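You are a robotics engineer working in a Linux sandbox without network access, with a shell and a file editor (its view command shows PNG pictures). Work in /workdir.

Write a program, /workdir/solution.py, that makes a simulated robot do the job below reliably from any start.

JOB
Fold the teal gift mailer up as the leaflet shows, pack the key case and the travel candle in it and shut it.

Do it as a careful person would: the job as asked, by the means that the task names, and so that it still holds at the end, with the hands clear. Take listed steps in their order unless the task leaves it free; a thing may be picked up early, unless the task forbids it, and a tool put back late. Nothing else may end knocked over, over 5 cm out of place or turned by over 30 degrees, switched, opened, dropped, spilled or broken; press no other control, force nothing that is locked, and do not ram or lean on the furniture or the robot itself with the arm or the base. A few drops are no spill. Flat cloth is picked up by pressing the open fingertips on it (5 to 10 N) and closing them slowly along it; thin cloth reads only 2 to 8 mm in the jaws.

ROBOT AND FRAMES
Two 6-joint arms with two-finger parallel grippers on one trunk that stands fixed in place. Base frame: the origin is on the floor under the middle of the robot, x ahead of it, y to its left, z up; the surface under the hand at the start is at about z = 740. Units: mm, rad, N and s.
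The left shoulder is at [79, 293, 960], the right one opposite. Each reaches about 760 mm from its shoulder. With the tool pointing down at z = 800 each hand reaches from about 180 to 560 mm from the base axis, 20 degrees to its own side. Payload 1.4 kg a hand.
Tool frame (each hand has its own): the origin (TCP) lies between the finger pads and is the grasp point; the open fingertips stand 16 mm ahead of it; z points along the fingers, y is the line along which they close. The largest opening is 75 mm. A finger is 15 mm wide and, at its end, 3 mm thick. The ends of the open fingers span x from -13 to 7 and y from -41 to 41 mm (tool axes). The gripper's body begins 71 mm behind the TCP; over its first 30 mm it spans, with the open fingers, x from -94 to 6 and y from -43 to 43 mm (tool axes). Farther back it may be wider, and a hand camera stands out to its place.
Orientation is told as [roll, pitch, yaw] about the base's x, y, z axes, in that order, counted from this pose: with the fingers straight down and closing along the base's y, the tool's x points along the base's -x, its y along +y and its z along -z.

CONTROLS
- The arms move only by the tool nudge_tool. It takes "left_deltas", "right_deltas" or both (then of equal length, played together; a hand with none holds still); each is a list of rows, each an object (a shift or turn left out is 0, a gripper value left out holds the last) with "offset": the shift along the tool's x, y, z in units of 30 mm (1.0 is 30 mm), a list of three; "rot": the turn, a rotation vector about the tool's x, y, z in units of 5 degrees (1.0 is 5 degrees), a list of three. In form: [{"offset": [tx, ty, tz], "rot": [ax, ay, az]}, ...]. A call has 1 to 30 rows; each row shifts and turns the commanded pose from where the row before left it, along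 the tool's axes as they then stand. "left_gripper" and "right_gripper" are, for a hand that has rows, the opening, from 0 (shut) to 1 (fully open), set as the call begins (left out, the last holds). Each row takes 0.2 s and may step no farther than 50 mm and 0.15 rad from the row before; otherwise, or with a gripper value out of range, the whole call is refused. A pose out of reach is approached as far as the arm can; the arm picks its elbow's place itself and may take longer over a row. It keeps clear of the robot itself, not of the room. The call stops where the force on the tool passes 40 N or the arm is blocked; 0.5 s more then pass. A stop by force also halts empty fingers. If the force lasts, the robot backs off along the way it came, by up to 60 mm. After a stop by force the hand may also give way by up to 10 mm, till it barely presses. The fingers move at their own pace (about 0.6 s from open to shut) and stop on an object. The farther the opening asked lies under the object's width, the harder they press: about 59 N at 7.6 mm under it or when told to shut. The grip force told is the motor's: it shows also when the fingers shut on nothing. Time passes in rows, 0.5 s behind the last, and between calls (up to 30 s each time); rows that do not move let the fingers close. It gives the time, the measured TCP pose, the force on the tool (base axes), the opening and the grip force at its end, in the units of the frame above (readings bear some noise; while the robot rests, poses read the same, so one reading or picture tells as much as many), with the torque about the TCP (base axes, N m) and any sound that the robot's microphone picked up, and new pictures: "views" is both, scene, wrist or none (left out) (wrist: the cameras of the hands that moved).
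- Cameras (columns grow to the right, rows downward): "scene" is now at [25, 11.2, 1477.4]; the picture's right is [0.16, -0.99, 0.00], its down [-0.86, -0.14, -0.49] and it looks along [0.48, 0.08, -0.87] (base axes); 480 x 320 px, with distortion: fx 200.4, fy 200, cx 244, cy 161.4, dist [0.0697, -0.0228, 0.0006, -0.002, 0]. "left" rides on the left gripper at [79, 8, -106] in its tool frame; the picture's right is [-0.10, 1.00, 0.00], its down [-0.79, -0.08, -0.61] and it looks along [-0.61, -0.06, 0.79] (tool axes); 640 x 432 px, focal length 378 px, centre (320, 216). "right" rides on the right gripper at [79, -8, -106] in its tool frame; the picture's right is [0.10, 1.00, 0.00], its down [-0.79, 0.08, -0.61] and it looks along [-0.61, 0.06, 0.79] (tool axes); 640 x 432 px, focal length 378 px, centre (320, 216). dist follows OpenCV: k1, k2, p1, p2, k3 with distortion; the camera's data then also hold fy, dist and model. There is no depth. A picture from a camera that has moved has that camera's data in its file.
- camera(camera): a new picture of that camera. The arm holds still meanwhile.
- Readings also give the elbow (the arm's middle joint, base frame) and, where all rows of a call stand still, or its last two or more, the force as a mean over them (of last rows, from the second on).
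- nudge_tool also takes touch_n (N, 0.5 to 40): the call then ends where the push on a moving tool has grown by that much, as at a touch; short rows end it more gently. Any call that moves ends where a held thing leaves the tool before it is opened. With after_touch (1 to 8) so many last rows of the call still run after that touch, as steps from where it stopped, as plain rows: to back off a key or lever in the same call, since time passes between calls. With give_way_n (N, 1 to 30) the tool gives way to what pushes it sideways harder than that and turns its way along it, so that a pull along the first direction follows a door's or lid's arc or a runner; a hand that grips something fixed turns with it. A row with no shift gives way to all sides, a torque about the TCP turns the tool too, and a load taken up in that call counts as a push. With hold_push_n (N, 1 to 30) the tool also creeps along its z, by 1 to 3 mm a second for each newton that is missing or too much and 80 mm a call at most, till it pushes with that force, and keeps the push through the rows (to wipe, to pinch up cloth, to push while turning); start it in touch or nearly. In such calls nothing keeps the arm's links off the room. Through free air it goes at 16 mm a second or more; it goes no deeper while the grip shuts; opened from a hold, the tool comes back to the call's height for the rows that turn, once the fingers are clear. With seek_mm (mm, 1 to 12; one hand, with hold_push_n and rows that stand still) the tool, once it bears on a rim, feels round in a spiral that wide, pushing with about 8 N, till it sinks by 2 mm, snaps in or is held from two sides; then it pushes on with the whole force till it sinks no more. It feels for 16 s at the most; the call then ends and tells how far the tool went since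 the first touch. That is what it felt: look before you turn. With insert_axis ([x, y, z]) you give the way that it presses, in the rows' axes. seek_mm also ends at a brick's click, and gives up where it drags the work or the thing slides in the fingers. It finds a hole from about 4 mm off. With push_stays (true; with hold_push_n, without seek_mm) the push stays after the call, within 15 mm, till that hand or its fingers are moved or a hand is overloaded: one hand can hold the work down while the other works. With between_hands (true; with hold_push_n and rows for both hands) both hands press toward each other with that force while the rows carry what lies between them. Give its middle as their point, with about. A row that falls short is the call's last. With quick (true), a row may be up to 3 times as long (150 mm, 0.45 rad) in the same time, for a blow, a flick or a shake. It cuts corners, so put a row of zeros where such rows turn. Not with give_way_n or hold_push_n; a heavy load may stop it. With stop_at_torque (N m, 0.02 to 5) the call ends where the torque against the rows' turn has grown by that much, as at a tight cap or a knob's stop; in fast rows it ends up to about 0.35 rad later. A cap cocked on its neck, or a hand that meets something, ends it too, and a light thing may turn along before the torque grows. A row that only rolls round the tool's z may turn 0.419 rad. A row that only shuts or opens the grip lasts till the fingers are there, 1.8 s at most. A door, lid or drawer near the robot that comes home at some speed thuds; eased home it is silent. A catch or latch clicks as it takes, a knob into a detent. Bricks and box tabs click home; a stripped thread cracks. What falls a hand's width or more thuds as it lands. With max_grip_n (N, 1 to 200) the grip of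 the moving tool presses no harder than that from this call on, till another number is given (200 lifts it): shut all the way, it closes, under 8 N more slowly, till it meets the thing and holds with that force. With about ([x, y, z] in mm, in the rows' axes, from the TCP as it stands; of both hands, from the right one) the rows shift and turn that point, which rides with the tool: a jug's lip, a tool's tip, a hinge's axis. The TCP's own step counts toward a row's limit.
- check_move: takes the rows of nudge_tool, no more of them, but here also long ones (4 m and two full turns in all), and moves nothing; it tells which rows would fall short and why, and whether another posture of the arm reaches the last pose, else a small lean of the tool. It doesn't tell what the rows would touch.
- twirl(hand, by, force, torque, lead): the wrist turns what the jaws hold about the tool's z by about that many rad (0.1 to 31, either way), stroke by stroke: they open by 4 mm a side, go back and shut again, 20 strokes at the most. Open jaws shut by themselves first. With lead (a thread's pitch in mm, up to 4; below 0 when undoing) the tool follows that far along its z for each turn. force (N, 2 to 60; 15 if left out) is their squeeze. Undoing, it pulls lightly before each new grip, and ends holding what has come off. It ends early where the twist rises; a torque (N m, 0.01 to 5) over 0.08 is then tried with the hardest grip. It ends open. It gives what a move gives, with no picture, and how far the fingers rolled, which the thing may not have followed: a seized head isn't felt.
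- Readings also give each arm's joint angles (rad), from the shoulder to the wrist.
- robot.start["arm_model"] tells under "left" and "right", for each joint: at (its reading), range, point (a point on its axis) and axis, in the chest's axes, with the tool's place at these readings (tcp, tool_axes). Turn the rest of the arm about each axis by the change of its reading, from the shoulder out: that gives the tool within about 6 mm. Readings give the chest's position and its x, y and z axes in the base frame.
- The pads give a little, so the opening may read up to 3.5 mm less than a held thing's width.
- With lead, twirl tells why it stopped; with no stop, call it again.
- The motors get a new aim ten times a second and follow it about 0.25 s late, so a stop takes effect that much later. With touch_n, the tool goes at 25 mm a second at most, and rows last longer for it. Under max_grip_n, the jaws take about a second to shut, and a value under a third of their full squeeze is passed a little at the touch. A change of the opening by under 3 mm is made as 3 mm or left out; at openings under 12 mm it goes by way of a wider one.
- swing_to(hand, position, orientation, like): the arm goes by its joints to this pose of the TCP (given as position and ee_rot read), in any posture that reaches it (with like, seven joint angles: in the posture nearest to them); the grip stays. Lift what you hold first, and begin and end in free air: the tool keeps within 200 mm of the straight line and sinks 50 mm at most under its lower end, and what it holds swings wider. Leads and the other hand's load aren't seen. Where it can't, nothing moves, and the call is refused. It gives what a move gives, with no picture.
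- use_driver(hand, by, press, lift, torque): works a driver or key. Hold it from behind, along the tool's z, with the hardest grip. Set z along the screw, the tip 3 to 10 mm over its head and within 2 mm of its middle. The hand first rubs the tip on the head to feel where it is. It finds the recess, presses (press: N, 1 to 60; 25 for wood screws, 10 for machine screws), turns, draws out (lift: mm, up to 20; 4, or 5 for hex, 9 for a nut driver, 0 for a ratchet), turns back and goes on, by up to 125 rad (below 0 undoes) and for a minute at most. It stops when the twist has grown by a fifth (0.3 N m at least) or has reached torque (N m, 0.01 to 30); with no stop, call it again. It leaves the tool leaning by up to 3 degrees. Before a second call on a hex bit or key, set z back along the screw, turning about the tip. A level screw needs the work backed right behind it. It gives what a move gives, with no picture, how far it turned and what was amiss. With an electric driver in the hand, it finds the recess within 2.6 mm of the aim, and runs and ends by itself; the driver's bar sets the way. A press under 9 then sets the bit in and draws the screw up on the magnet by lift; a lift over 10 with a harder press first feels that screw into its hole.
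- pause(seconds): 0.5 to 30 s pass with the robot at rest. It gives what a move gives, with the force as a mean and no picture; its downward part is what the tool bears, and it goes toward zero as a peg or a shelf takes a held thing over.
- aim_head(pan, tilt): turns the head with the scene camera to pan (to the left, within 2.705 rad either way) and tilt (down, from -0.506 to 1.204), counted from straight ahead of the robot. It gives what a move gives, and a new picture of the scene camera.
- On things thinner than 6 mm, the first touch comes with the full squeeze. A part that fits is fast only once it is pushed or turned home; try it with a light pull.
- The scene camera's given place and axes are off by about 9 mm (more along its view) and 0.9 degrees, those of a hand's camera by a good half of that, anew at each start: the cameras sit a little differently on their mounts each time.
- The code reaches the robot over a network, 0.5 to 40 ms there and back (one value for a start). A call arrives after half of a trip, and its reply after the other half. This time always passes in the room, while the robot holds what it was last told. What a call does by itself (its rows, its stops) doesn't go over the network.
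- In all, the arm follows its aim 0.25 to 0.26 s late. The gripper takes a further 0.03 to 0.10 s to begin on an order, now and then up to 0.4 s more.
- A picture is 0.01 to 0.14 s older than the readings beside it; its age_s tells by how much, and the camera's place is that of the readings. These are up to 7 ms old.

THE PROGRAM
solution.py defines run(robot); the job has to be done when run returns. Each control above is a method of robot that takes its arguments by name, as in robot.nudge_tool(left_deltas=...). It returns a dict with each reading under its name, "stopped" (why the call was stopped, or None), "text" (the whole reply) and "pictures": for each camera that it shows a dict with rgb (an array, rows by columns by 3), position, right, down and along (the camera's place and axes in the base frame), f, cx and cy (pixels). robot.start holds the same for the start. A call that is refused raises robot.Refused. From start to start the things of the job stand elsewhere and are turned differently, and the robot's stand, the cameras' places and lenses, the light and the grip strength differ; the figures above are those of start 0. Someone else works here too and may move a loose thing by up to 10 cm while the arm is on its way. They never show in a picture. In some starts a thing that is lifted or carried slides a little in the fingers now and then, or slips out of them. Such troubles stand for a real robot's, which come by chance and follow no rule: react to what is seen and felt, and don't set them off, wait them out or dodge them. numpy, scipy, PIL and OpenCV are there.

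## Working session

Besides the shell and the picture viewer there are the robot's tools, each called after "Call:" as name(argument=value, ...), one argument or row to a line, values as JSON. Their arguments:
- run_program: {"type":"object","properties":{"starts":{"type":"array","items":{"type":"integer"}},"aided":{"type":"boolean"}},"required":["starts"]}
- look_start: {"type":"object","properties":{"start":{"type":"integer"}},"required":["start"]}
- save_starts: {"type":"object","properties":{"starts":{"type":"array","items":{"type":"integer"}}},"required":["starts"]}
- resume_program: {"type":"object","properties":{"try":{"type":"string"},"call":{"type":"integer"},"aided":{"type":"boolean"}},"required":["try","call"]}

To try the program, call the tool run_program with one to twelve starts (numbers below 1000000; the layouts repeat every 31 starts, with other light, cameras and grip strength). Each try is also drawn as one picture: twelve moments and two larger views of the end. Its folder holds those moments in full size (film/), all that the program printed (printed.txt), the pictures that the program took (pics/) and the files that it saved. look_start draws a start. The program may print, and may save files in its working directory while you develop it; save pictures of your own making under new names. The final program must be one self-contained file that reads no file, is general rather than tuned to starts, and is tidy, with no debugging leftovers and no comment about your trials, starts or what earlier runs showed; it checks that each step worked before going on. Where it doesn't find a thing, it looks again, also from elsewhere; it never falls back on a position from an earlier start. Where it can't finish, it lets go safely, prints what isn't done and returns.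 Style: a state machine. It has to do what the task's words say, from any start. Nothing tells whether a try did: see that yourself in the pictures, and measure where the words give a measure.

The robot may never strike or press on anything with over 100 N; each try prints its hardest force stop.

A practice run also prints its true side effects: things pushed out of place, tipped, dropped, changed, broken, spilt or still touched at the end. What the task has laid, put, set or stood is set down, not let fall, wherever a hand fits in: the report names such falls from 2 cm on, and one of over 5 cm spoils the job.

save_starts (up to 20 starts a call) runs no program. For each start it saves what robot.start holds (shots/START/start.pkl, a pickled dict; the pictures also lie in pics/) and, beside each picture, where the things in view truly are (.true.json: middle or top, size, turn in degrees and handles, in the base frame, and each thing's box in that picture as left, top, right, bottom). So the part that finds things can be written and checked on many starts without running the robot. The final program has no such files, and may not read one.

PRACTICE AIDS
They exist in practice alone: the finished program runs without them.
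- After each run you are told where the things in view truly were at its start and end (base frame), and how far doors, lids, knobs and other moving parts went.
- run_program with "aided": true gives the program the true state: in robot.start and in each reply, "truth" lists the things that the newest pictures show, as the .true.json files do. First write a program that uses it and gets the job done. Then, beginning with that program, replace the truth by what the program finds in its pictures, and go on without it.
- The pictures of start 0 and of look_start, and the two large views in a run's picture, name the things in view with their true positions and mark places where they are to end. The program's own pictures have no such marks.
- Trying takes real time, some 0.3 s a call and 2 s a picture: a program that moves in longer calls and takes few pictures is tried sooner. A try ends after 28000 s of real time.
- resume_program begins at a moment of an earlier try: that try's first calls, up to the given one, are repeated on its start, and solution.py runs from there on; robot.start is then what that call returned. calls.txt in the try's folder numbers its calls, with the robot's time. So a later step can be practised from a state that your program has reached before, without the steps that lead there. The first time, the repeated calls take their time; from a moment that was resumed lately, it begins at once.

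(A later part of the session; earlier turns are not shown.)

```bash
cd /workdir; cat dev/lib_job.py
```

```text
# ---------------------------------------------------------------- the job



def crease_moment(angle, length):
    """About what it takes to fold a fresh crease this far, in N mm."""
    return length * np.interp(angle, (0, 20, 40, 90, 135), (0, 1.3, 1.7, 1.2, 0.9))


def tangent(angle, size):
    """A push along a rising fold's way, as (u, w, z)."""
    return (0, *polar(size, angle + 90))


class Job(Layout):
    # ------------------------------------------------------------ common moves

    def fit_box(self, view, loose):
        """Fits the mailer's place and the angles of the loose creases to a picture. False if it doesn't fit."""
        shape = Shape(self.place, self.angles)
        for search in range(0 if not loose else 1, 3):
            shape = coarse_fit(view, shape, loose) if search else shape
            fitted, quality = fine_fit(view, shape, loose)
            self.trace('fit', fitted.place, quality, *('%.0f' % fitted.angles[name] for name in loose))
            if quality > 0.68:
                self.place = fitted.place
                self.angles.update({name: fitted.angles[name] for name in loose})
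                return True
        return False

    def look_over(self, *loose):
        """Looks at the mailer while no hand holds it."""
        if not any(self.fit_box(view, loose) for view in self.viewpoints()):
            raise Failure('the mailer is not to be made out')

    def confirm(self, within=8):
        """Looks whether the mailer still lies where the hands expect it."""
        before = self.place
        if not self.fit_box(self.body.look(), ()) or apart(before, self.place) > within:
            raise Failure('the mailer has moved')

    def site(self, arm):
        """The arm's frame at the middle of the floor, square to the mailer."""
        return Site(arm, self.place, wrap(self.place[2], 90))

    def lid_arm(self):
        """The arm on the lid's side while the lid points sideways."""
        return self.left if abs(wrap(self.place[2])) < 90 else self.right

    def on_panel(self, site, name, x, y, off=0.0, angles=()):
        """A point off a panel's outer face and the way into that face, both in the site's frame.
        x (counted to the panel's own side) and y tell where it lies in the flat blank."""
        (origin, axes), (R, t) = box_frame(self.place), panel_frames({**self.angles, **dict(angles)})[name]
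        point = R @ vec(x * (name[1] if isinstance(name, tuple) else 1), y, -off) + t
        return site.of(origin + axes @ point), axes @ R[:, 2] @ site.axes

    def press(self, path, u, w, *turned, clear=12, force=20):
        """Adds to the path: comes down on the card from above and holds it."""
        site = self.site(path.arm)
        return path.to(site.goal(u, w, clear, *turned)).to(site.goal(u, w, 3, *turned), step=6).push((0, 0, -force))

    def lift_off(self, arm, height=12):
        return arm.path().push(NO_PUSH).shift((0, 0, height), step=12)

    def over_edge(self, path, u, edge, opening):
        corner = (-6.7, opening / 2)
        site = self.site(path.arm)
        return path.to(site.goal(u, edge + 5, 25, -14, 0, 12, corner)).to(site.goal(u, edge + 5, 5, -14, 0, 12, corner), step=10)

    def get_under(self, arm, u, edge, opening, push):
        """Brings the outer finger under the flat card's edge. One corner of the fingertip pushes on the edge
        and lifts it by friction; the hand then rocks about that corner till the other one is underneath."""
        site, corner = self.site(arm), (-6.7, opening / 2)
        self.body.settle(arm)
        path = arm.path().to(site.goal(u, edge + 4, 0.5, -14, 0, 12, corner, (0, 0, -2)), step=2)
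        path.to(site.goal(u, edge, 0.5, -14, 0, 12, corner, (0, -4, -3)), step=1).push(site.axes @ (0, -push, -3)).wait(2)
        for inward, z, yaw, lean, roll, share in ((0, 10, -14, 0, 12, 1), (0.6, 14, -14, 22, 14, 1), (1.4, 16, 8, 22, 30, 0.7),
                                                  (10, 16, 0, 15, 40, 0.2)):
            path.to(site.goal(u, edge - inward, z, yaw, lean, roll, corner, (0, -push * share, 0)), step=2.5, turn_step=3)
        self.play(path)
        self.trace('under', site.tip(corner))

    # ------------------------------------------------------------ steps

    def raise_front(self):
        holder = self.lid_arm()
        arm = self.other(holder)
        site, u, opening = self.site(arm), -42, 22
        self.play(self.press(holder.path(0), u, 135, 0, 14, 10, force=25), self.over_edge(arm.path(opening), u, 110, opening))
        self.get_under(arm, u, 110, opening, 8)

        def on_wall(angle, push=0.0):
            return site.goal(u, *(polar(46, angle) + (51.5, 1.3)), 0, 15, 42, (0, opening / 2), tangent(angle, push))

        def sweep(start, end):
            return arm.path().to(*(on_wall(a, crease_moment(a, 170) / 46) for a in np.arange(start, end + 1, 8)), step=9)

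        self.play(self.press(self.lift_off(holder, 17), u, -8, 0, 14, 25, clear=20), arm.path().to(on_wall(8), step=3))
        self.trace('held')
        self.play(sweep(14, 78).to(on_wall(55), on_wall(28), step=12))
        self.trace('half')
        self.play(self.press(self.lift_off(holder, 8), u, 33, 0, 14, 25))
        self.play(sweep(38, 142))
        self.angles['front'] = 83
        self.trace('over', site.tip((0, opening / 2)))
        self.body.pause(20)
        self.play(arm.path().to(*(on_wall(a) for a in np.linspace(135, 65, 8)), step=9).shift(site.axes @ (0, 15, 40)))
        self.trace('free')

    def raise_back(self):
        arm = self.lid_arm()
        holder = self.other(arm)
        site, hold, u, opening = self.site(arm), self.site(holder), -30, 40
        self.play(self.lift_off(arm, 30).to(site.goal(u, 262, 30, -14, 0, 12)), holder.path(0).shift((0, 0, 50)))
        self.play(self.press(holder.path().to(hold.goal(u, -6, 100, 0, 14, 5)), u, -6, 0, 14, 5),
                  self.over_edge(arm.path(opening), u, 262.4, opening))
        self.get_under(arm, u, 262.4, opening, 6)

        def on_lid(angle, push=0.0):
            yaw, lean = (np.interp(angle, (80, 140), ends) for ends in ((0, -33), (10, 18)))
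            return site.goal(u, *(polar(192, angle) + (51.5, 1.3)), yaw, lean, 45, (0, opening / 2), tangent(angle, push))

        self.play(arm.path().to(on_lid(4), step=4).to(*(on_lid(a, 1.0) for a in np.linspace(8, 70, 12)), step=24)
                  .to(*(on_lid(a) for a in np.linspace(60, 25, 6)), step=30))
        self.trace('up')
        self.play(self.press(self.lift_off(holder, 65).to(hold.goal(-120, 0, 70, -45, 14, 0), hold.goal(-150, 15, 60, -90, 20, -22)), -150, 15, -90, 20, -25))
        self.trace('held')
        self.play(arm.path().to(*(on_lid(a, 1.0) for a in np.linspace(32, 146, 19)), step=24))
        self.angles['back'] = 81
        self.trace('over', site.tip((0, opening / 2)))
        self.body.pause(20)
        self.play(arm.path().to(*(on_lid(a) for a in np.linspace(138, 72, 11)), step=24).shift(site.axes @ (0, 10, 50)))
        self.trace('free')

    def face_front(self):
        """Takes the front wall between the fingers and turns the mailer till that wall faces the robot."""
        arm = self.lid_arm()
        holder, start = self.other(arm), self.place.copy()
        self.play(self.lift_off(holder, 25).to(self.site(holder).goal(-170, 60, 110, -60, 14, 0), Site(holder).goal(300, 330, 100, -20)))
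        site = self.site(arm)
        self.play(arm.path(40).to(site.goal(-50, 60, 245, 0, 35, 45), site.goal(-50, -58, 210, 0, 35, 30), site.goal(-30, -58, 80, 0, 25))
                  .to(site.goal(-30, -57, 28, 0, 25), step=14))
        self.play(arm.path(0).to(site.goal(-30, -51.5, 28, 0, 25), step=1.5).wait(4), max_grip_n=20)
        self.trace('pinched', arm.width)
        end = vec(*FRONT_ON, start[2] + wrap(-90 - start[2]))
        self.play(arm.path().to(*(Site(arm, p, site.heading + p[2] - start[2]).goal(-30, -51.5, 30, 0, 25)
                                  for p in np.linspace(start, end, 19)[1:]), step=15))
        self.place = end
        self.play(arm.path(40).wait(2).shift((0, 0, 70), step=18), max_grip_n=200)
        self.trace('turned')

    def hold_floor(self, holder):
        site = self.site(holder)
        self.play(holder.path(0).over(site.goal(-8, 24, 80, 0, 24, 10), 95))
        self.confirm()
        self.play(self.press(holder.path(), -8, 24, 0, 24, 10, force=14))

    def stand_by(self, arm, height=110):
        """The path that takes a hand up and out to its own side."""
        return arm.path().push(NO_PUSH).over(self.site(arm).goal(-50, 220, 130, 0, 20, 10), height)

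    def hands_off(self):
        self.play(*(self.stand_by(arm) for arm in self.arms))

    def ear_point(self, wall, angle, radius=38.0, height=10.0, off=4.0):
        """A point off the outer face of the ear at this angle, as (u, w, z)."""
        s = 1 if wall == 'back' else -1
        along, across = polar(1, self.angles[wall]), polar(1, self.angles[wall] + 90)
        out, inward = polar(radius, angle) + polar(off, angle - 90)
        u, z = (51.5, 1.3) + along * height + across * inward
        return s * u, 85 + out, z

    def fold_ear(self, arm, wall):
        site = self.site(arm)
        stages = np.array({'front': ((-18, 30, 30), (0, 30, 30), (45, 25, 30), (90, 20, 35), (EAR_OVER, 18, 38)),
                           'back': ((-18, 10, 45), (0, 10, 45), (45, 25, 45), (90, 35, 38), (EAR_OVER, 37, 35))}[wall], float)

        def on_ear(angle, push=0.0):
            lean, roll = (np.interp(angle, stages[:, 0], column) for column in stages[:, 1:].T)
            point = vec(*self.ear_point(wall, angle))
            return site.goal(*point, 0, lean, roll, push=push * unit(self.ear_point(wall, angle + 1) - point))

        start = on_ear(-18)
        self.play(arm.path(0).over((start[0] + site.axes @ (0, 45, 25), *start[1:]), 70).to(start, step=18)
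                  .to(*(on_ear(a, crease_moment(a, 53) / 38) for a in np.linspace(-9, EAR_OVER, 16)), step=9))
        self.trace(wall + ' ear over', site.tip())
        self.body.pause(5)
        self.angles[wall + ' ear', -arm.side] = 86
        self.play(arm.path().to(*(on_ear(a) for a in np.linspace(EAR_OVER - 12, 60, 6)), step=12).shift(site.axes @ (0, 45, 30)))
        self.trace('free')

    def hold_lid(self, holder):
        """Pinches the lid's edge from the side and stands the back wall upright with it."""
        site, lean = self.site(holder), 62

        def on_lid(angle, out=0.0, push=0.0):
            u, z = polar(103, angle) + (51.5, 1.3)
            return site.goal(u, 67 + out, z, -90, lean, 90 - angle, push=(0, 0, -push))

        now = self.angles['back']
        self.play(holder.path(60).over(on_lid(now, 100), 100).to(on_lid(now), step=24))
        self.trace('round lid')
        self.play(holder.path(0).wait(5), max_grip_n=35)
        self.trace('pinched', holder.width)
        self.play(holder.path().to(on_lid(91), step=6).to(on_lid(91, 0, 6)))
        self.angles['back'] = 91
        self.trace('lid held', site.tip())

    def nudge_front(self, arm):
        site = self.site(arm)
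        self.play(arm.path(0).over(site.goal(-90, 50, 48, 0, 25, 10), 110).to(site.goal(-60, 50, 48, 0, 25, 10), step=6).wait(2))
        self.trace('nudged', site.tip())
        self.play(arm.path().to(site.goal(-76, 50, 48, 0, 25, 10), step=4).shift((-10, 0, 60)))
        self.angles['front'] = 82
        self.trace('free')

    def on_flap(self, arm, angle, finger, push=0.0, radius=106):
        return self.site(arm).goal(-26, *(polar(radius, angle) + (88.2, 1.3)), 0, 25, 38, (0, finger), tangent(angle, push))

    def raise_side(self, arm):
        site, opening = self.site(arm), 40
        self.play(self.over_edge(arm.path(opening), -26, 210.4, opening))
        self.get_under(arm, -26, 210.4, opening, 6)
        self.play(arm.path().to(self.on_flap(arm, 6, opening / 2), step=4)
                  .to(*(self.on_flap(arm, a, opening / 2, 1.2) for a in np.linspace(12, 80, 10)), step=18))
        self.trace('upright')
        self.play(arm.path().to(*(self.on_flap(arm, a, opening / 2) for a in np.linspace(68, 32, 4)), step=24).shift(site.axes @ (0, 15, 35)))
        self.angles['outer', -arm.side] = 37
        self.trace('let go')

    def roll_side(self, arm):
        site, opening = self.site(arm), 60
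        inner = -opening / 2 - 2.5
        self.play(arm.path(opening).over(self.on_flap(arm, 20, inner, 0, 145), 125).to(self.on_flap(arm, 24, inner), step=15))
        self.angles['outer', -arm.side] = 90
        self.play(arm.path().to(*(self.on_flap(arm, a, inner, 1.2) for a in np.linspace(32, 90, 8)), step=16))
        self.trace('upright')
        for angles in (np.linspace(100, 135, 5), np.linspace(145, 180, 5)):
            self.play(arm.path().to(*(site.goal(-11, *(polar(np.interp(a, (90, 180), (46, 38)), a) + (83, 61)), 0, 30,
                                                np.interp(a, (90, 180), (38, 0)), (0, -opening / 2 - 1), tangent(a, 3.5)) for a in angles), step=8))
            self.trace('rolled', site.tip((0, -opening / 2)))
        self.angles.update({('top', -arm.side): 90, ('inner', -arm.side): 30})
        self.play(arm.path().to(site.goal(-11, 105, 48, 0, 30, 0, (0, opening / 2), (0, 0, -3)), step=5))
        self.trace('down', site.tip((0, -opening / 2)))
        self.seat_tab(arm)

    def seat_tab(self, arm):
        """Draws the inner wall against the outer one, stroking it down so that its tab drops into the slot."""
        site = self.site(arm)

        def astride(opening, z, roll=0.0, clear=0.0, push=0.0):
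            return site.goal(-10, 89.5 + clear + (60 - z) * np.tan(np.radians(roll)), z, 0, 30, -roll, (0, opening / 2), (0, 0, -push))

        for opening, z, push in ((48, 38, 2), (42, 27, 2), (32, 23, 0), (17, 25, -1)):
            self.play(arm.path(opening).to(astride(opening, z, 0, 1.5, push), step=4).wait(1))
            self.trace('closing', site.tip((0, -opening / 2)), arm.width)
        clicks = self.body.clicks
        for roll, push in ((7, -1), (11, 3), (14, 6), (17, 8), (20, 8), (12, 9), (19, 10)):
            self.play(arm.path().to(astride(17, 25, roll, 0, push), turn_step=1.2))
            self.trace('roll', roll, site.tip((0, -opening / 2)), arm.width)
            if self.body.clicks > clicks:
                break
        self.angles.update({('top', -arm.side): 80, ('inner', -arm.side): 99})
        self.play(arm.path(44).to(site.goal(-10, 85, 25, 0, 30, 0)).wait(2).shift((0, 0, 60), step=24))
        self.trace('out')

    def release_lid(self, holder):
        self.play(holder.path(50).push(NO_PUSH), max_grip_n=200)
        self.trace('open')
        self.play(holder.path().shift(self.site(holder).axes @ (0, 130, 10)))
        self.trace('away')

    def press_side(self, arm):
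        site = self.site(arm)
        self.play(arm.path(0).over(site.goal(-8, 84, 70, -60, 15, 0), 80).to(site.goal(-8, 84, 63, -60, 15, 0), step=3).push((0, 0, -10)).wait(2))
        self.trace('pressed', site.tip())
        self.play(self.lift_off(arm, 20))

    def hold_wall(self, holder):
        """Pinches the finished side wall and presses the box on the table."""
        site = self.site(holder)
        self.play(holder.path(36).over(site.goal(-30, 85, 72, 0, 55, 0), 85).to(site.goal(-15, 85, 49, 0, 55, 0), step=14))
        self.play(holder.path(0).wait(3), max_grip_n=45)
        self.play(holder.path().push((0, 0, -15)))
        self.trace('wall held', site.tip(), holder.width)

    def slide_box(self, holder, to, push=0.0):
        """Slides the box by the wall that the holder pinches."""
        self.place = vec(*to, -90)
        site = self.site(holder)
        self.play(holder.path().push(NO_PUSH).to(site.goal(-15, 85, 50, 0, 55, 0), step=14).push((0, 0, -push)))

    def release_wall(self, holder):
        self.play(holder.path().push(NO_PUSH))
        self.play(holder.path(36), max_grip_n=200)
        self.play(holder.path().shift(self.site(holder).axes @ (-30, 0, 40)))

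    def fold_tuck(self, arm):
        """Pinches the tuck flap from the side and turns it about its crease."""
        site = self.site(arm)

        def on_tuck(lid, tuck, out=0.0, push=0.0):
            u, z = (51.5, 60.2) + polar(99.9, 90 + lid) + polar(34, 90 + lid + tuck)
            return site.goal(u, 52 + out, z, -90, np.interp(lid + tuck, (0, 80), (72, 86)), -lid - tuck, push=(push, 0, 0))

        lid, tuck = self.angles['lid'], self.angles['tuck']
        self.play(arm.path(40).over(on_tuck(lid, tuck, 60), 170).to(on_tuck(lid, tuck), step=20))
        self.play(arm.path(0).wait(3), max_grip_n=45)
        self.trace('tuck held', site.tip(), arm.width)
        for part in np.array_split(np.linspace(tuck, 110, 16)[1:], 3):
            self.play(arm.path().to(*(on_tuck(lid - a / 11, a, 0, a / 85 + crease_moment(a, 144) / 100) for a in part), turn_step=7.5))
            self.angles.update(lid=lid - part[-1] / 11, tuck=part[-1])
            self.trace('tuck over', site.tip())
        self.body.pause(4)
        self.angles.update(lid=lid, tuck=56)
        self.play(arm.path().to(*(on_tuck(lid - 10 * (1 - t), 110 - 54 * t) for t in np.linspace(0, 1, 9))))
        self.play(arm.path(24), max_grip_n=200)
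        self.play(arm.path().to(on_tuck(lid, 56, 80)))
        self.trace('free')

    def fold_wing(self, arm):
        """Sweeps a wing flat against the lid, first with the flat of the fingers on its edge, then with their tips."""
        site, wing, rest = self.site(arm), ('wing', -arm.side), self.angles['lid']
        # wing, how far the lid gives, fingertips' place on the wing (out, up, off), yaw, lean, roll
        stages = np.array(((-25, 0, 28, 148, 10, -85, 58, 0), (0, 0, 28, 148, 10, -75, 58, 0), (25, 9, 28, 148, 10, -50, 58, 0),
                           (55, 8, 30, 150, 9, -22, 58, 0), (90, 2, 36, 156, 4, -15, 58, 8), (130, -5, 36, 156, 4, -12, 60, 25),
                           (WING_OVER, -9, 36, 156, 4, -10, 62, 32)), float)

        def on_wing(angle, push=0.0):
            lid, out, up, off, *turned = (np.interp(angle, stages[:, 0], column) for column in stages[:, 1:].T)
            point, inward = self.on_panel(site, wing, 76.9 + out, up, off, {wing: angle, 'lid': rest + lid})
            return site.goal(*point, *turned, push=push * inward)

        start = on_wing(-25)
        self.play(arm.path(0).over((start[0] + site.axes @ (0, 50, 10), *start[1:]), 120).to(start, step=25))
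        for angles in np.array_split(np.linspace(-12, WING_OVER, 20), 5):
            self.play(arm.path().to(*(on_wing(a, crease_moment(a, 90) / 42) for a in angles), step=9))
            self.angles[wing] = angles[-1]

        self.body.pause(2)
        self.angles[wing] = 93
        self.play(arm.path().to(*(on_wing(a) for a in np.linspace(WING_OVER - 14, 75, 7)), step=12).shift(site.axes @ (-30, 40, 20)))
        self.trace('free')

    def shut_lid(self, arm):
        """One finger presses the tuck flap down, which folds the lid and keeps the box on the table. Both fingers
        then draw the flap in behind the front wall, and the other one presses the lid home."""
        site = self.site(arm)

        def faces(lid, tuck):
            """The fingertips' places on the outer faces of lid and tuck flap, as (u, z)."""
            crease = vec(51.5, 60.2) + polar(99.9, 90 + lid)
            return crease - polar(18, 90 + lid) + polar(1.3, lid), crease + polar(40, 90 + lid + tuck) + polar(1.3, lid + tuck)

        def finger(point, across, roll, push=0.0):
            return site.goal(point[0], 10, point[1], -90, np.interp(roll, (-60, -25), (44, 55)), roll, (6.5, across), (0, 0, -push))

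        def beak(lid, tuck):
            a, b = faces(lid, tuck)
            opening = np.linalg.norm(a - b)
            return opening, finger(a, opening / 2, np.degrees(np.arctan2(b[1] - a[1], a[0] - b[0])), np.interp(lid, (20, 60), (4.5, 2.5)))

        lid, tuck = self.angles['lid'], self.angles['tuck']
        self.play(arm.path(54).over(finger(faces(lid, tuck)[1] + (-5, 18), -27, 18), 205))
        self.body.settle(arm)
        self.trace('over tuck', site.tip((6.5, -27)))
        for a, b, push in ((lid, tuck, 0), (lid + 1, 75, 1), (lid + 2, 92, 2.5), (lid + 2, 108, 3.5)):
            self.play(arm.path().to(finger(faces(a, b)[1], -27, np.interp(b, (75, 108), (18, 8)), push), step=5))
            self.angles.update(lid=a, tuck=b)
            self.trace('down', a, b, site.tip((6.5, -27)), faces(a, b)[1])
        for lid, tuck in ((4, 116), (14, 116), (25, 116), (35, 116), (45, 116), (55, 116), (64, 116)):
            opening, goal = beak(lid, tuck)
            self.play(arm.path(opening).to(goal, step=5, turn_step=4))
            self.angles.update(lid=lid, tuck=tuck)
            self.trace('beak', lid, tuck, site.tip((6.5, opening / 2)), faces(lid, tuck)[0], arm.width)
        self.play(arm.path().to(finger(faces(67, 0)[0], opening / 2, -20, 3), turn_step=5))
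        self.angles.update(lid=67, tuck=103)
        self.trace('tuck let go', site.tip((6.5, opening / 2)))
        self.play(arm.path().to(*(finger(faces(a, 0)[0], opening / 2, np.interp(a, (67, 85), (-20, 10)), 3) for a in (74, 82, 90)), step=4))
        self.angles.update(lid=90, tuck=90)
        self.trace('shut', site.tip((6.5, opening / 2)))
        self.play(arm.path().push((0, 0, -8)).wait(2))
        self.trace('pressed', site.tip((6.5, opening / 2)))

    def put_in(self, arm, item, half):
        """Sets the item down in the left (1) or right (-1) half of the box."""
        site = self.site(arm)

        def held(z, push=0.0):
            return site.goal(-3, 28 * half * arm.side, z, 0, PACKING_LEAN, push=(0, 0, -push))

        self.play(arm.path().over(held(82), 90))
        self.body.settle(arm, within=1.5)
        self.check_hold(arm, item)
        self.trace('over box', site.tip())
        self.play(arm.path().to(held(15), step=10).to(held(9.6, 2), step=3))
        self.trace('down', site.tip(), arm.width)
        self.let_go(arm, item.width + 6)
        self.play(arm.path().to(held(85), step=12))
        self.trace('packed')

    def is_filled(self, view, half):
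        """Whether something pale lies in that half of the box."""
        origin, axes = box_frame(self.place)
        grid = plane_grid((-28 * half, 0), 16, 2.0, 20.0) @ axes.T + origin
        return np.mean((view.top_view(view.hue, grid) < 0.15) & (view.top_view(view.grey, grid) > 0.25)) > 0.6


WING_OVER = 172
EAR_OVER = 143
FRONT_ON = (420, 0)
```

```bash
cd /workdir; cat dev/lib_arm.py; cat dev/lib_geom.py
```

```text
# ---------------------------------------------------------------- moving

class Failure(Exception):
    """A step did not work out."""


JOINT_LAG = np.radians([0.25, 0.7, 0.55, 0.35, 0.3, 0.35])    # how far friction keeps a joint behind its aim
JOINT_STIFFNESS = vec(80, 80, 80, 10, 10, 10) * 1000            # N mm a rad
NO_PUSH = np.zeros(3)


class Arm:
    """One arm: its readings, its calibration and the aim that it was last given."""

    def __init__(self, name, reply):
        self.name, self.side = name, SIDE[name]
        self.err = ERROR_MEAN.copy()
        self.mount = vec(79.47, 7.72 * self.side, -105.76), MOUNT_AXES[name]
        self.mount_fitted, self.load = False, None
        self.way = np.zeros(6)
        self.lead = np.array([-JOINT_LAG, JOINT_LAG])
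        self.update(reply)
        self.restart(True)

    def restart(self, aim_is_known):
        """Takes the pose in which the arm stands for its aim and its goal."""
        self.sent, self.q_goal, self.goal = self.read, self.q, (*self.pose(), NO_PUSH)
        self.aim_is_known = aim_is_known

    def update(self, reply):
        n = self.name
        self.read = vec(*reply[n + '_position']), Rotation.from_euler('xyz', reply[n + '_ee_rot']).as_matrix() @ DOWN
        self.q = arm_ik(n, *self.read)
        self.width, self.force = reply[n + '_width'], vec(*reply[n + '_contact_force'])

    def pose(self):
        return true_pose(self.name, self.q, self.way, self.err)

    def tip(self):
        p, R = self.pose()
        return p + TIP * R[:, 2]

    def path(self, grip=None):
        return Path(self, grip)

    def camera_pose(self, q, way, err=None):
        p, R = true_pose(self.name, q, way, self.err if err is None else err)
        return p + R @ self.mount[0], R @ self.mount[1]

    def joints_for(self, pose):
        """The joint readings at which the tool truly has this pose."""
        p, R = pose[:2]
        for _ in range(3):
            at = true_pose(self.name, arm_ik(self.name, p, R), 0.0, self.err)
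            p, R = p + pose[0] - at[0], pose[1] @ at[1].T @ R
        return arm_ik(self.name, p, R)

    def reaches(self, poses, margin=0.05):
        joints = np.array([self.joints_for(pose) for pose in poses])
        return bool((joints > JOINT_LOW + margin).all() and (joints < JOINT_HIGH - margin).all())

    def within_reach(self, goal):
        q = self.joints_for(goal)
        inside = np.clip(q, JOINT_LOW + 0.04, JOINT_HIGH - 0.04)
        return goal if np.allclose(q, inside) else (*true_pose(self.name, inside, 0.0, self.err), goal[2])

    def can(self, goals, slack=0.0):
        """Whether the arm reaches these goals with ease and keeps its hand, wrist and camera off the trunk."""
        for p, R, _ in goals:
            for part, least_x, free_z in (((-44, 0, -166.3), 215, 985), (self.mount[0], 212, 910),
                                          ((-94, 45, -55), 175, 985), ((-94, -45, -55), 175, 985)):
                x, _, z = p + R @ part
                if x < least_x - slack and z < free_z:
                    return False
        return self.reaches(goals, 0.12)

    def jacobian(self, q):
        """How the fingertips move with each joint."""
        tips = [p + TIP * R[:, 2] for p, R in (arm_chain(self.name, q + 1e-4 * e)[-1] for e in np.eye(7, 6))]
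        return (np.array(tips[:6]) - tips[6]) / 1e-4

    def lead_now(self):
        return (self.lead[0] * (1 - self.way) + self.lead[1] * (1 + self.way)) / 2 + BACKLASH * self.way

    def felt(self):
        """The force with which the fingertips push, from how far the joints lie behind their aims."""
        torque = (arm_ik(self.name, *self.sent) - self.q - self.lead.mean(0)) * JOINT_STIFFNESS
        doubt = JOINT_LAG * JOINT_STIFFNESS
        return np.linalg.lstsq(self.jacobian(self.q) / doubt[:, None], torque / doubt, rcond=None)[0]

    def aim(self, goal):
        """The pose to command next, so that the tool truly has the goal's pose and push."""
        q, push = self.joints_for(goal), goal[2]
        self.way = np.clip(self.way + (q - self.q_goal) / 0.004, -1, 1)
        self.goal, self.q_goal = goal, q
        strain = self.jacobian(q) @ push / JOINT_STIFFNESS if push.any() else 0.0
        return arm_chain(self.name, q + self.lead_now() + strain)[-1]

    def row(self, aim):
        last, self.sent = self.sent, aim
        return row_between(last, aim)

    def learn_lag(self):
        """Corrects the lead of each joint that has come to rest off its goal in free air."""
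        miss = self.q_goal + BACKLASH * self.way - self.q
        for j in np.flatnonzero(np.abs(miss) > 0.0006):
            if abs(self.way[j]) > 0.5:
                k = int(self.way[j] > 0)
                self.lead[k, j] = np.clip(self.lead[k, j] + miss[j], *np.sort((2 * k - 1) * vec(-1, 3.5) * JOINT_LAG[j]))
            self.way[j] = np.sign(miss[j])


def row_between(a, b):
    return {'offset': (a[1].T @ (b[0] - a[0]) / 30).tolist(), 'rot': (turn_of(a[1].T @ b[1]) / 5).tolist()}


def rows_between(a, b, step, turn_step):
    n = max(np.linalg.norm(b[0] - a[0]) / step, np.linalg.norm(turn_of(a[1].T @ b[1])) / turn_step)
    return max(1, int(np.ceil(n - 1e-6)))


class Path:
    """The goals (position, axes, push) of one arm, one a row, and the opening for its gripper."""

    def __init__(self, arm, grip):
        self.arm, self.grip, self.goals, self.end = arm, grip, [], arm.goal

    def to(self, *goals, step=36.0, turn_step=6.5):
        for goal in goals:
            n = max(rows_between(self.end, goal, step, turn_step), int(np.ceil(np.linalg.norm(goal[2] - self.end[2]) / 5)))
            n *= not all(np.allclose(a, b) for a, b in zip(self.end, goal))
            self.goals += [blend(self.end, goal, (k + 1) / n) for k in range(n)]
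            self.end = goal
        return self

    def shift(self, by, step=36.0):
        """Goes on by this much in the base frame, without pushing."""
        return self.to((self.end[0] + by, self.end[1], NO_PUSH), step=step)

    def over(self, goal, height):
        """Goes to the goal with the fingertips at least this high over the table on the way."""
        def raised(pose):
            return pose[0] + (0, 0, max(0.0, TABLE + height - (pose[0] + TIP * pose[1][:, 2])[2])), pose[1], NO_PUSH

        first = len(self.goals)
        self.to(raised(self.end), raised(goal), goal, step=44, turn_step=7.5)
        self.goals[first:-1] = [self.arm.within_reach(way) for way in self.goals[first:-1]]
        return self

    def push(self, force):
        return self.to((*self.end[:2], vec(*force)))

    def wait(self, rows):
        self.goals += [self.end] * rows
        return self


class Site:
    """A frame on the table for one arm: u runs ahead, w out to the arm's own side and z up."""

    def __init__(self, arm, origin=(0, 0), heading=0.0):
        self.arm, self.heading = arm, heading
        self.origin, self.axes = vec(*origin[:2], TABLE), rot_z(heading) * (1, arm.side, 1)

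    def goal(self, u, w, z, yaw=0.0, lean=0.0, roll=0.0, at=(0, 0), push=(0, 0, 0)):
        """The goal that has the fingertips' point at (toward the camera, outward) at this place.
        With yaw the hand's back turns outward, with roll the fingers point inward, with lean to its back."""
        s = self.arm.side
        R = rot_z(self.heading + s * yaw) @ rot_x(-s * roll) @ rot_y(-lean) @ DOWN
        return self.origin + self.axes @ vec(u, w, z) - R @ vec(at[0], s * at[1], TIP), R, self.axes @ vec(*push)

    def of(self, point):
        return (point - self.origin) @ self.axes

    def tip(self, at=(0, 0)):
        p, R = self.arm.pose()
        return self.of(p + R @ vec(at[0], self.arm.side * at[1], TIP))


class Body:
    """Both arms and the cameras."""

    def __init__(self, robot):
        self.robot = robot
        self.left, self.right = Arm('left', robot.start), Arm('right', robot.start)
        self.arms = (self.left, self.right)
        self.reply, self.clicks = robot.start, 0
        self.head_fix = np.zeros(3), np.eye(3)

    def note(self, reply):
        self.reply = reply
        self.clicks += 'click' in str(reply.get('heard', ''))
        for arm in self.arms:
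            arm.update(reply)
        return reply

    def play(self, *paths, **options):
        """Moves the arms along their paths together."""
        for path in paths:
            path.wait(max(1, *(len(p.goals) for p in paths)) - len(path.goals))
            if not path.arm.reaches(path.goals, 0.0):
                raise Failure('the %s hand does not reach %s' % (path.arm.name, np.round(path.end[0])))
        arms = [path.arm for path in paths]
        aims = [[arm.aim(goal) for arm, goal in zip(arms, goals)] for goals in zip(*(path.goals for path in paths))]
        grips = {path.arm.name + '_gripper': float(np.clip(path.grip / 75.0, 0, 1)) for path in paths if path.grip is not None}
        for _ in range(20):
            played = []
            while aims and len(played) < 30:
                last = played[-1] if played else [arm.sent for arm in arms]
                n = max(rows_between(a, b, 48, 8.3) for a, b in zip(last, aims[0]))
                played.append([blend(a, b, 1 / n) for a, b in zip(last, aims[0])] if n > 1 else aims.pop(0))
            rows = {arm.name + '_deltas': [arm.row(aim) for aim in own] for arm, own in zip(arms, zip(*played))}
            reply = self.note(self.robot.nudge_tool(**rows, **grips, **options))
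            why = reply['stopped'] or ''
            if 'left the tool' in why and not any(arm.load for arm in self.arms):
                idle = [arm for arm in self.arms if arm not in arms]
                aims = [row + [arm.sent for arm in idle] for row in played[int(re.search(r'row (\d+)', why)[1]) - 1:] + aims]
                arms = arms + idle
                for arm in arms:
                    arm.sent = arm.read
            elif why or 'out of reach' in reply['text']:
                for arm in self.arms:
                    arm.restart('now the measured' in why)
                raise Failure(why or re.search(r'.*out of reach.*', reply['text'])[0])
            if not aims:
                return
        raise Failure('the move is stopped again and again')

    def renew_aim(self, arm):
        """In free air: gives the arm its aim outright, where a move that fell short has left it in doubt."""
        if not arm.aim_is_known:
            orientation = Rotation.from_matrix(arm.sent[1] @ DOWN).as_euler('xyz')
            self.note(self.robot.swing_to(hand=arm.name, position=arm.sent[0].tolist(), orientation=orientation.tolist(),
                                          like=self.reply[arm.name + '_joint angles']))
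            arm.aim_is_known = True

    def allows(self, arm, goals, margin=6):
        """Whether the robot lets the arm go to these goals, even a little nearer to its trunk."""
        aims = [arm.sent] + [arm_chain(arm.name, arm.joints_for((p - (margin, 0, 0), R)))[-1] for p, R, _ in goals]
        rows = [row_between(a, b) for a, b in zip(aims, aims[1:])]
        return 'fall short' not in self.robot.check_move(**{arm.name + '_deltas': rows})['text']

    def settle(self, *arms, within=0.7, tries=3):
        """Corrects the aims till the tools, free of contact, rest at their goals."""
        for _ in range(tries):
            arms = [arm for arm in arms if np.linalg.norm(arm.tip() - arm.goal[0] - TIP * arm.goal[1][:, 2]) > within]
            if not arms:
                break
            for arm in arms:
                arm.learn_lag()
            self.play(*(arm.path() for arm in arms))

    def pause(self, seconds):
        self.note(self.robot.pause(seconds=seconds))

    def aim_head(self, pan, tilt):
        self.note(self.robot.aim_head(pan=pan, tilt=tilt))

    def look(self, arm=None):
        view = View(self.robot.camera(camera=arm.name if arm else 'scene')['pictures'][arm.name if arm else 'scene'], arm)
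        if not arm:
            view.pos, view.axes = view.pos + view.axes @ self.head_fix[0], view.axes @ self.head_fix[1]
        return view

    def correct_head(self, view, pos, axes):
        """Learns how the scene camera sits on the head from its true pose in this view."""
        given = view.axes @ self.head_fix[1].T
        self.head_fix = self.head_fix[0] + given.T @ (pos - view.pos), given.T @ axes


# ---------------------------------------------------------------- calibration

def calibrate(arms, series):
    """Fits the arms' errors to the camera poses seen over the flat blank. Each series of such sightings
    has the blank in one place, roughly known; the fitted places are returned."""
    n, floor = len(ERROR_MEAN), np.diag(vec(0.4, 0.4, 0.4, 0.12, 0.12, 0.12) ** 2)
    seen = [(k, view, pos, R, np.linalg.cholesky(np.linalg.inv(2 * np.linalg.inv(info + 1e-3 * np.eye(6)) + floor)).T)
            for k, (_, sightings) in enumerate(series) for view, (pos, R, info) in sightings]
    rough = np.array([place for place, _ in series])

    def residual(x):
        errs, places = dict(zip(arms, x[:2 * n].reshape(2, n))), x[2 * n:].reshape(-1, 3)
        r = [((places - rough) / (7, 7, 0.6)).ravel()] + [(e - ERROR_MEAN) / ERROR_SPREAD for e in errs.values()]
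        for k, view, pos, R, weight in seen:
            (origin, axes), (p, A) = box_frame(places[k]), view.arm.camera_pose(view.q, view.way, errs[view.arm])
            r.append(weight @ np.r_[axes.T @ (p - origin) - pos, turn_of(axes.T @ A @ R.T)])
        return np.concatenate(r)

    fit = least_squares(residual, np.r_[arms[0].err, arms[1].err, rough.ravel()], method='lm', max_nfev=300)
    fit = least_squares(residual, fit.x, x_scale='jac', loss='soft_l1', f_scale=3, max_nfev=6)
    for arm, err in zip(arms, fit.x[:2 * n].reshape(2, n)):
        arm.err = err
        arm.goal = (*true_pose(arm.name, arm.q_goal, 0.0, err), arm.goal[2])
    return fit.x[2 * n:].reshape(-1, 3), np.sqrt(np.mean(fit.fun[rough.size + 2 * n:] ** 2))
import re

import numpy as np
import cv2
from scipy.ndimage import map_coordinates
from scipy.optimize import least_squares
from scipy.spatial.transform import Rotation

# ---------------------------------------------------------------- geometry
# Lengths are in mm and angles in degrees, joint angles of the arms in rad.

TABLE = 740.0
SIDE = {'left': 1, 'right': -1}
DOWN = np.diag([-1.0, 1.0, -1.0])


def vec(*a):
    return np.array(a, float)


def unit(v):
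    return v / (np.linalg.norm(v, axis=-1, keepdims=True) + 1e-12)


def turn(v):
    """Rotation matrix of a rotation vector in degrees."""
    return cv2.Rodrigues(np.radians(np.asarray(v, float)))[0]


def turn_of(R):
    return np.degrees(Rotation.from_matrix(R).as_rotvec())


def rot_x(a):
    return turn((a, 0, 0))


def rot_y(a):
    return turn((0, a, 0))


def rot_z(a):
    return turn((0, 0, a))


def wrap(a, period=360.0):
    return (a + period / 2) % period - period / 2


def blend(a, b, t):
    """The pose (and push, if any) that lies the share t of the way from a to b."""
    return (a[0] + (b[0] - a[0]) * t, a[1] @ turn(turn_of(a[1].T @ b[1]) * t),
            *(x + (y - x) * t for x, y in zip(a[2:], b[2:])))


def polar(r, a):
    return vec(r * np.cos(np.radians(a)), r * np.sin(np.radians(a)))


# ---------------------------------------------------------------- arm kinematics

JOINT_LOW = vec(-2.583, -1.535, 0.45, -1.535, 0.035, -2.059)
JOINT_HIGH = vec(3.019, 2.059, 3.054, 1.535, 3.106, 2.059)


def arm_ik(hand, p, R):
    s = SIDE[hand]
    wrist = p - 44 * R[:, 0] - 166.3 * R[:, 2] - vec(60, 300 * s, 960)
    swing = np.arctan2(wrist[1], wrist[0])
    out = vec(np.cos(swing), np.sin(swing), 0)
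    z = R[:, 2]
    lean = np.arcsin(np.clip(z[1] * out[0] - z[0] * out[1], -1, 1))
    pitch = np.arctan2(-z[2], z @ out)
    r, e = wrist @ out - 20 - 74 * np.cos(pitch), wrist[2] + 74 * np.sin(pitch)
    upper, fore, d = 264.0, np.hypot(245, 60), np.hypot(r, e)
    d = min(d, upper + fore - 0.01)
    q2 = np.pi / 2 - np.arctan2(e, r) - np.arccos((upper ** 2 + d ** 2 - fore ** 2) / (2 * upper * d))
    q3 = np.pi - np.arccos((upper ** 2 + fore ** 2 - d ** 2) / (2 * upper * fore)) + np.arctan2(60, 245)
    x0 = -np.sin(pitch) * out - vec(0, 0, np.cos(pitch))
    roll = np.arctan2(np.cross(x0, R[:, 0]) @ z, x0 @ R[:, 0])
    return vec(-s * swing, q2, q3, pitch - q2 - q3 + np.pi / 2, np.pi / 2 + s * lean, -s * roll)


def arm_chain(hand, q, longer=(0, 0, 0)):
    """Shoulder, elbow, wrist, wrist centre and the tool pose at these joint angles."""
    s, a = SIDE[hand], np.degrees(q)
    R = rot_z(-s * a[0])
    shoulder = vec(60, 300 * s, 960) + 20 * R[:, 0]
    R = R @ rot_y(a[1])
    elbow = shoulder + (264 + longer[0]) * R[:, 2]
    R = R @ rot_y(a[2] - 90)
    wrist = elbow + R @ vec(245 + longer[1], 0, 60)
    R = R @ rot_y(a[3] - 90)
    centre = wrist - (74 + longer[2]) * R[:, 2]
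    R = R @ rot_x(s * (a[4] - 90)) @ rot_z(s * a[5]) @ DOWN
    return shoulder, elbow, wrist, centre, (centre + R @ vec(44, 0, 166.3), R)


def reach_margin(hand, p, R):
    q = arm_ik(hand, p, R)
    return float(np.minimum(q - JOINT_LOW, JOINT_HIGH - q).min())


# What separates the read pose from the true one: joint offsets, flex under gravity, link lengths,
# shift and tilt of the arm's foot, shift and turn of the hand. Usual values and their spread:
ERROR_MEAN = np.r_[np.zeros(6), 0.4, -0.5, 1.1, np.zeros(14)]
ERROR_SPREAD = np.r_[0.7, 0.8, 1.0, 2.0, 1.5, 4.0, 0.4, 0.8, 0.4, 1, 1, 0.5, 5, 4, 3, 0.4, 0.4, 0.8, 0.8, 1.2, 0.5, 0.5, 0.3]
BACKLASH = np.radians([0.13, 0.04, 0.03, 0.07, 0.08, 0.05])


def true_pose(hand, q, way, err):
    """The tool's true pose at the read joint angles q, which were reached going this way."""
    q = q + np.radians(err[:6]) - BACKLASH * way
    fore = q[1] + q[2] - np.pi / 2
    load = np.cumsum([0.25 * np.cos(fore + q[3]), 0.6 * np.cos(fore), 0.9 * np.sin(q[1])])
    q[1:4] += np.radians(err[6:9] * vec(load[2], load[1], 4 * load[0]))
    p, R = arm_chain(hand, q, err[9:12])[-1]
    foot, tilt = vec(60, 300 * SIDE[hand], 960), turn((err[15], err[16], 0))
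    return foot + tilt @ (p + R @ err[17:20] - foot) + err[12:15], tilt @ R @ turn(err[20:23])


# ---------------------------------------------------------------- the hand

TIP = 14.6
FINGER_EDGE = np.array([(8.7, 20.2, -48.8), (8.6, 19.1, -46), (8.7, 6.1, -14.9), (6.5, 2.5, TIP),
                        (6.5, 0, TIP), (-6.7, 0, TIP), (-34, 0, -25)])
MOUNT_AXES = {'left': np.array([[-0.0973, -0.7871, -0.6091], [0.9953, -0.0769, -0.0597], [0, -0.612, 0.7909]]),
              'right': np.array([[0.0973, -0.7871, -0.6091], [0.9953, 0.0769, 0.0597], [0, -0.612, 0.7909]])}


def hand_hulls(width):
    """Convex parts of the hand in its tool frame: two pieces a finger, body, wrist and camera."""
    def layer(x0, x1, thick, z):
        return [(x, y, z) for x in (x0, x1) for y in (0, thick)]

    tip, knee, root = layer(-6.7, 6.5, 2.5, TIP), layer(-30, 8.7, 6.1, -15), layer(-80, 9, 21, -49)
    parts = [(np.array(piece) + (0, width / 2, 0)) * (1, s, 1) for s in (1, -1) for piece in (tip + knee, knee + root)]
    half = max(43.0, width / 2 + 22)
    for xs, ys, zs in (((-94, 9), (-half, half), (-49, -62)), ((-94, 6), (-43, 43), (-62, -101)),
                       ((-76, -12), (-32, 32), (-101, -200)), ((62, 100), (-24, 24), (-98, -135))):
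        parts.append(np.array([(x, y, z) for x in xs for y in ys for z in zs], float))
    return parts


# ---------------------------------------------------------------- the mailer
# Its frame: origin on the table under the middle of the floor, x to its right wall, y to its lid.

CARD = 2.6


def mirrored(half):
    return half + [(-x, y) for x, y in half[::-1] if x]


def make_panels():
    """name: (parent, a point of the crease, its axis, outline). The outlines lie in the flat blank."""
    notch = [(10.5 * np.sin(a), -110 + 10.5 * np.cos(a)) for a in np.radians([0, 30, 60, 90])]
    corner = [(49.9 + 22 * np.cos(a), 240.4 + 22 * np.sin(a)) for a in np.radians([0, 22, 45, 68, 90])]
    panels = {
        'floor': (None, (0, 0), (1, 0), mirrored([(88.2, -51.5), (88.2, 51.5)])),
        'front': ('floor', (0, -51.5), (-1, 0), mirrored(notch + [(85, -110), (85, -51.5)])),
        'back': ('floor', (0, 51.5), (1, 0), mirrored([(85, 51.5), (85, 110.4)])),
        'lid': ('back', (0, 110.4), (1, 0), mirrored([(76.9, 110.4), (76.9, 210.3)])),
        'tuck': ('lid', (0, 210.3), (1, 0), mirrored([(71.9, 210.3)] + corner))}
    ear = [(85, 54.8), (128.5, 54.8), (131.8, 58), (131.8, 92.3), (107, 106.6), (85, 108.1)]
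    wing = [(76.9, 113), (84, 113.8), (92, 117.2), (104, 126), (114, 137), (126.3, 155), (126.3, 185.7), (76.9, 203.3)]
    for s in (1, -1):
        for name, parent, x, outline in (
                ('outer', 'floor', 88.2, [(88.2, -52.6), (147.4, -52.6), (147.4, 52.6), (88.2, 52.6)]),
                ('top', ('outer', s), 147.4, [(147.4, -48.6), (154.1, -48.3), (154.1, 48.3), (147.4, 48.6)]),
                ('inner', ('top', s), 154.1, [(154.1, -48.3), (210.4, -45.5), (210.4, 45.5), (154.1, 48.3)]),
                ('front ear', 'front', 85, [(x, -y) for x, y in ear[::-1]]),
                ('back ear', 'back', 85, ear),
                ('wing', 'lid', 76.9, wing)):
            panels[name, s] = (parent, (s * x, 0), (0, -s), [(s * a, b) for a, b in outline[::s]])
    return {n: (parent, vec(*at, CARD / 2), vec(*axis, 0), np.array(outline, float))
            for n, (parent, at, axis, outline) in panels.items()}


PANELS = make_panels()
CREASES = list(PANELS)[1:]


def panel_frames(angles):
    """For each panel the turn and shift that take it from the flat blank to its folded place."""
    frames = {'floor': (np.eye(3), np.zeros(3))}
    for name in CREASES:
        parent, at, axis, _ = PANELS[name]
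        (R, t), fold = frames[parent], turn(axis * angles[name])
        frames[name] = R @ fold, t + R @ (at - fold @ at)
    return frames


def box_frame(place):
    return vec(place[0], place[1], TABLE), rot_z(place[2])
```

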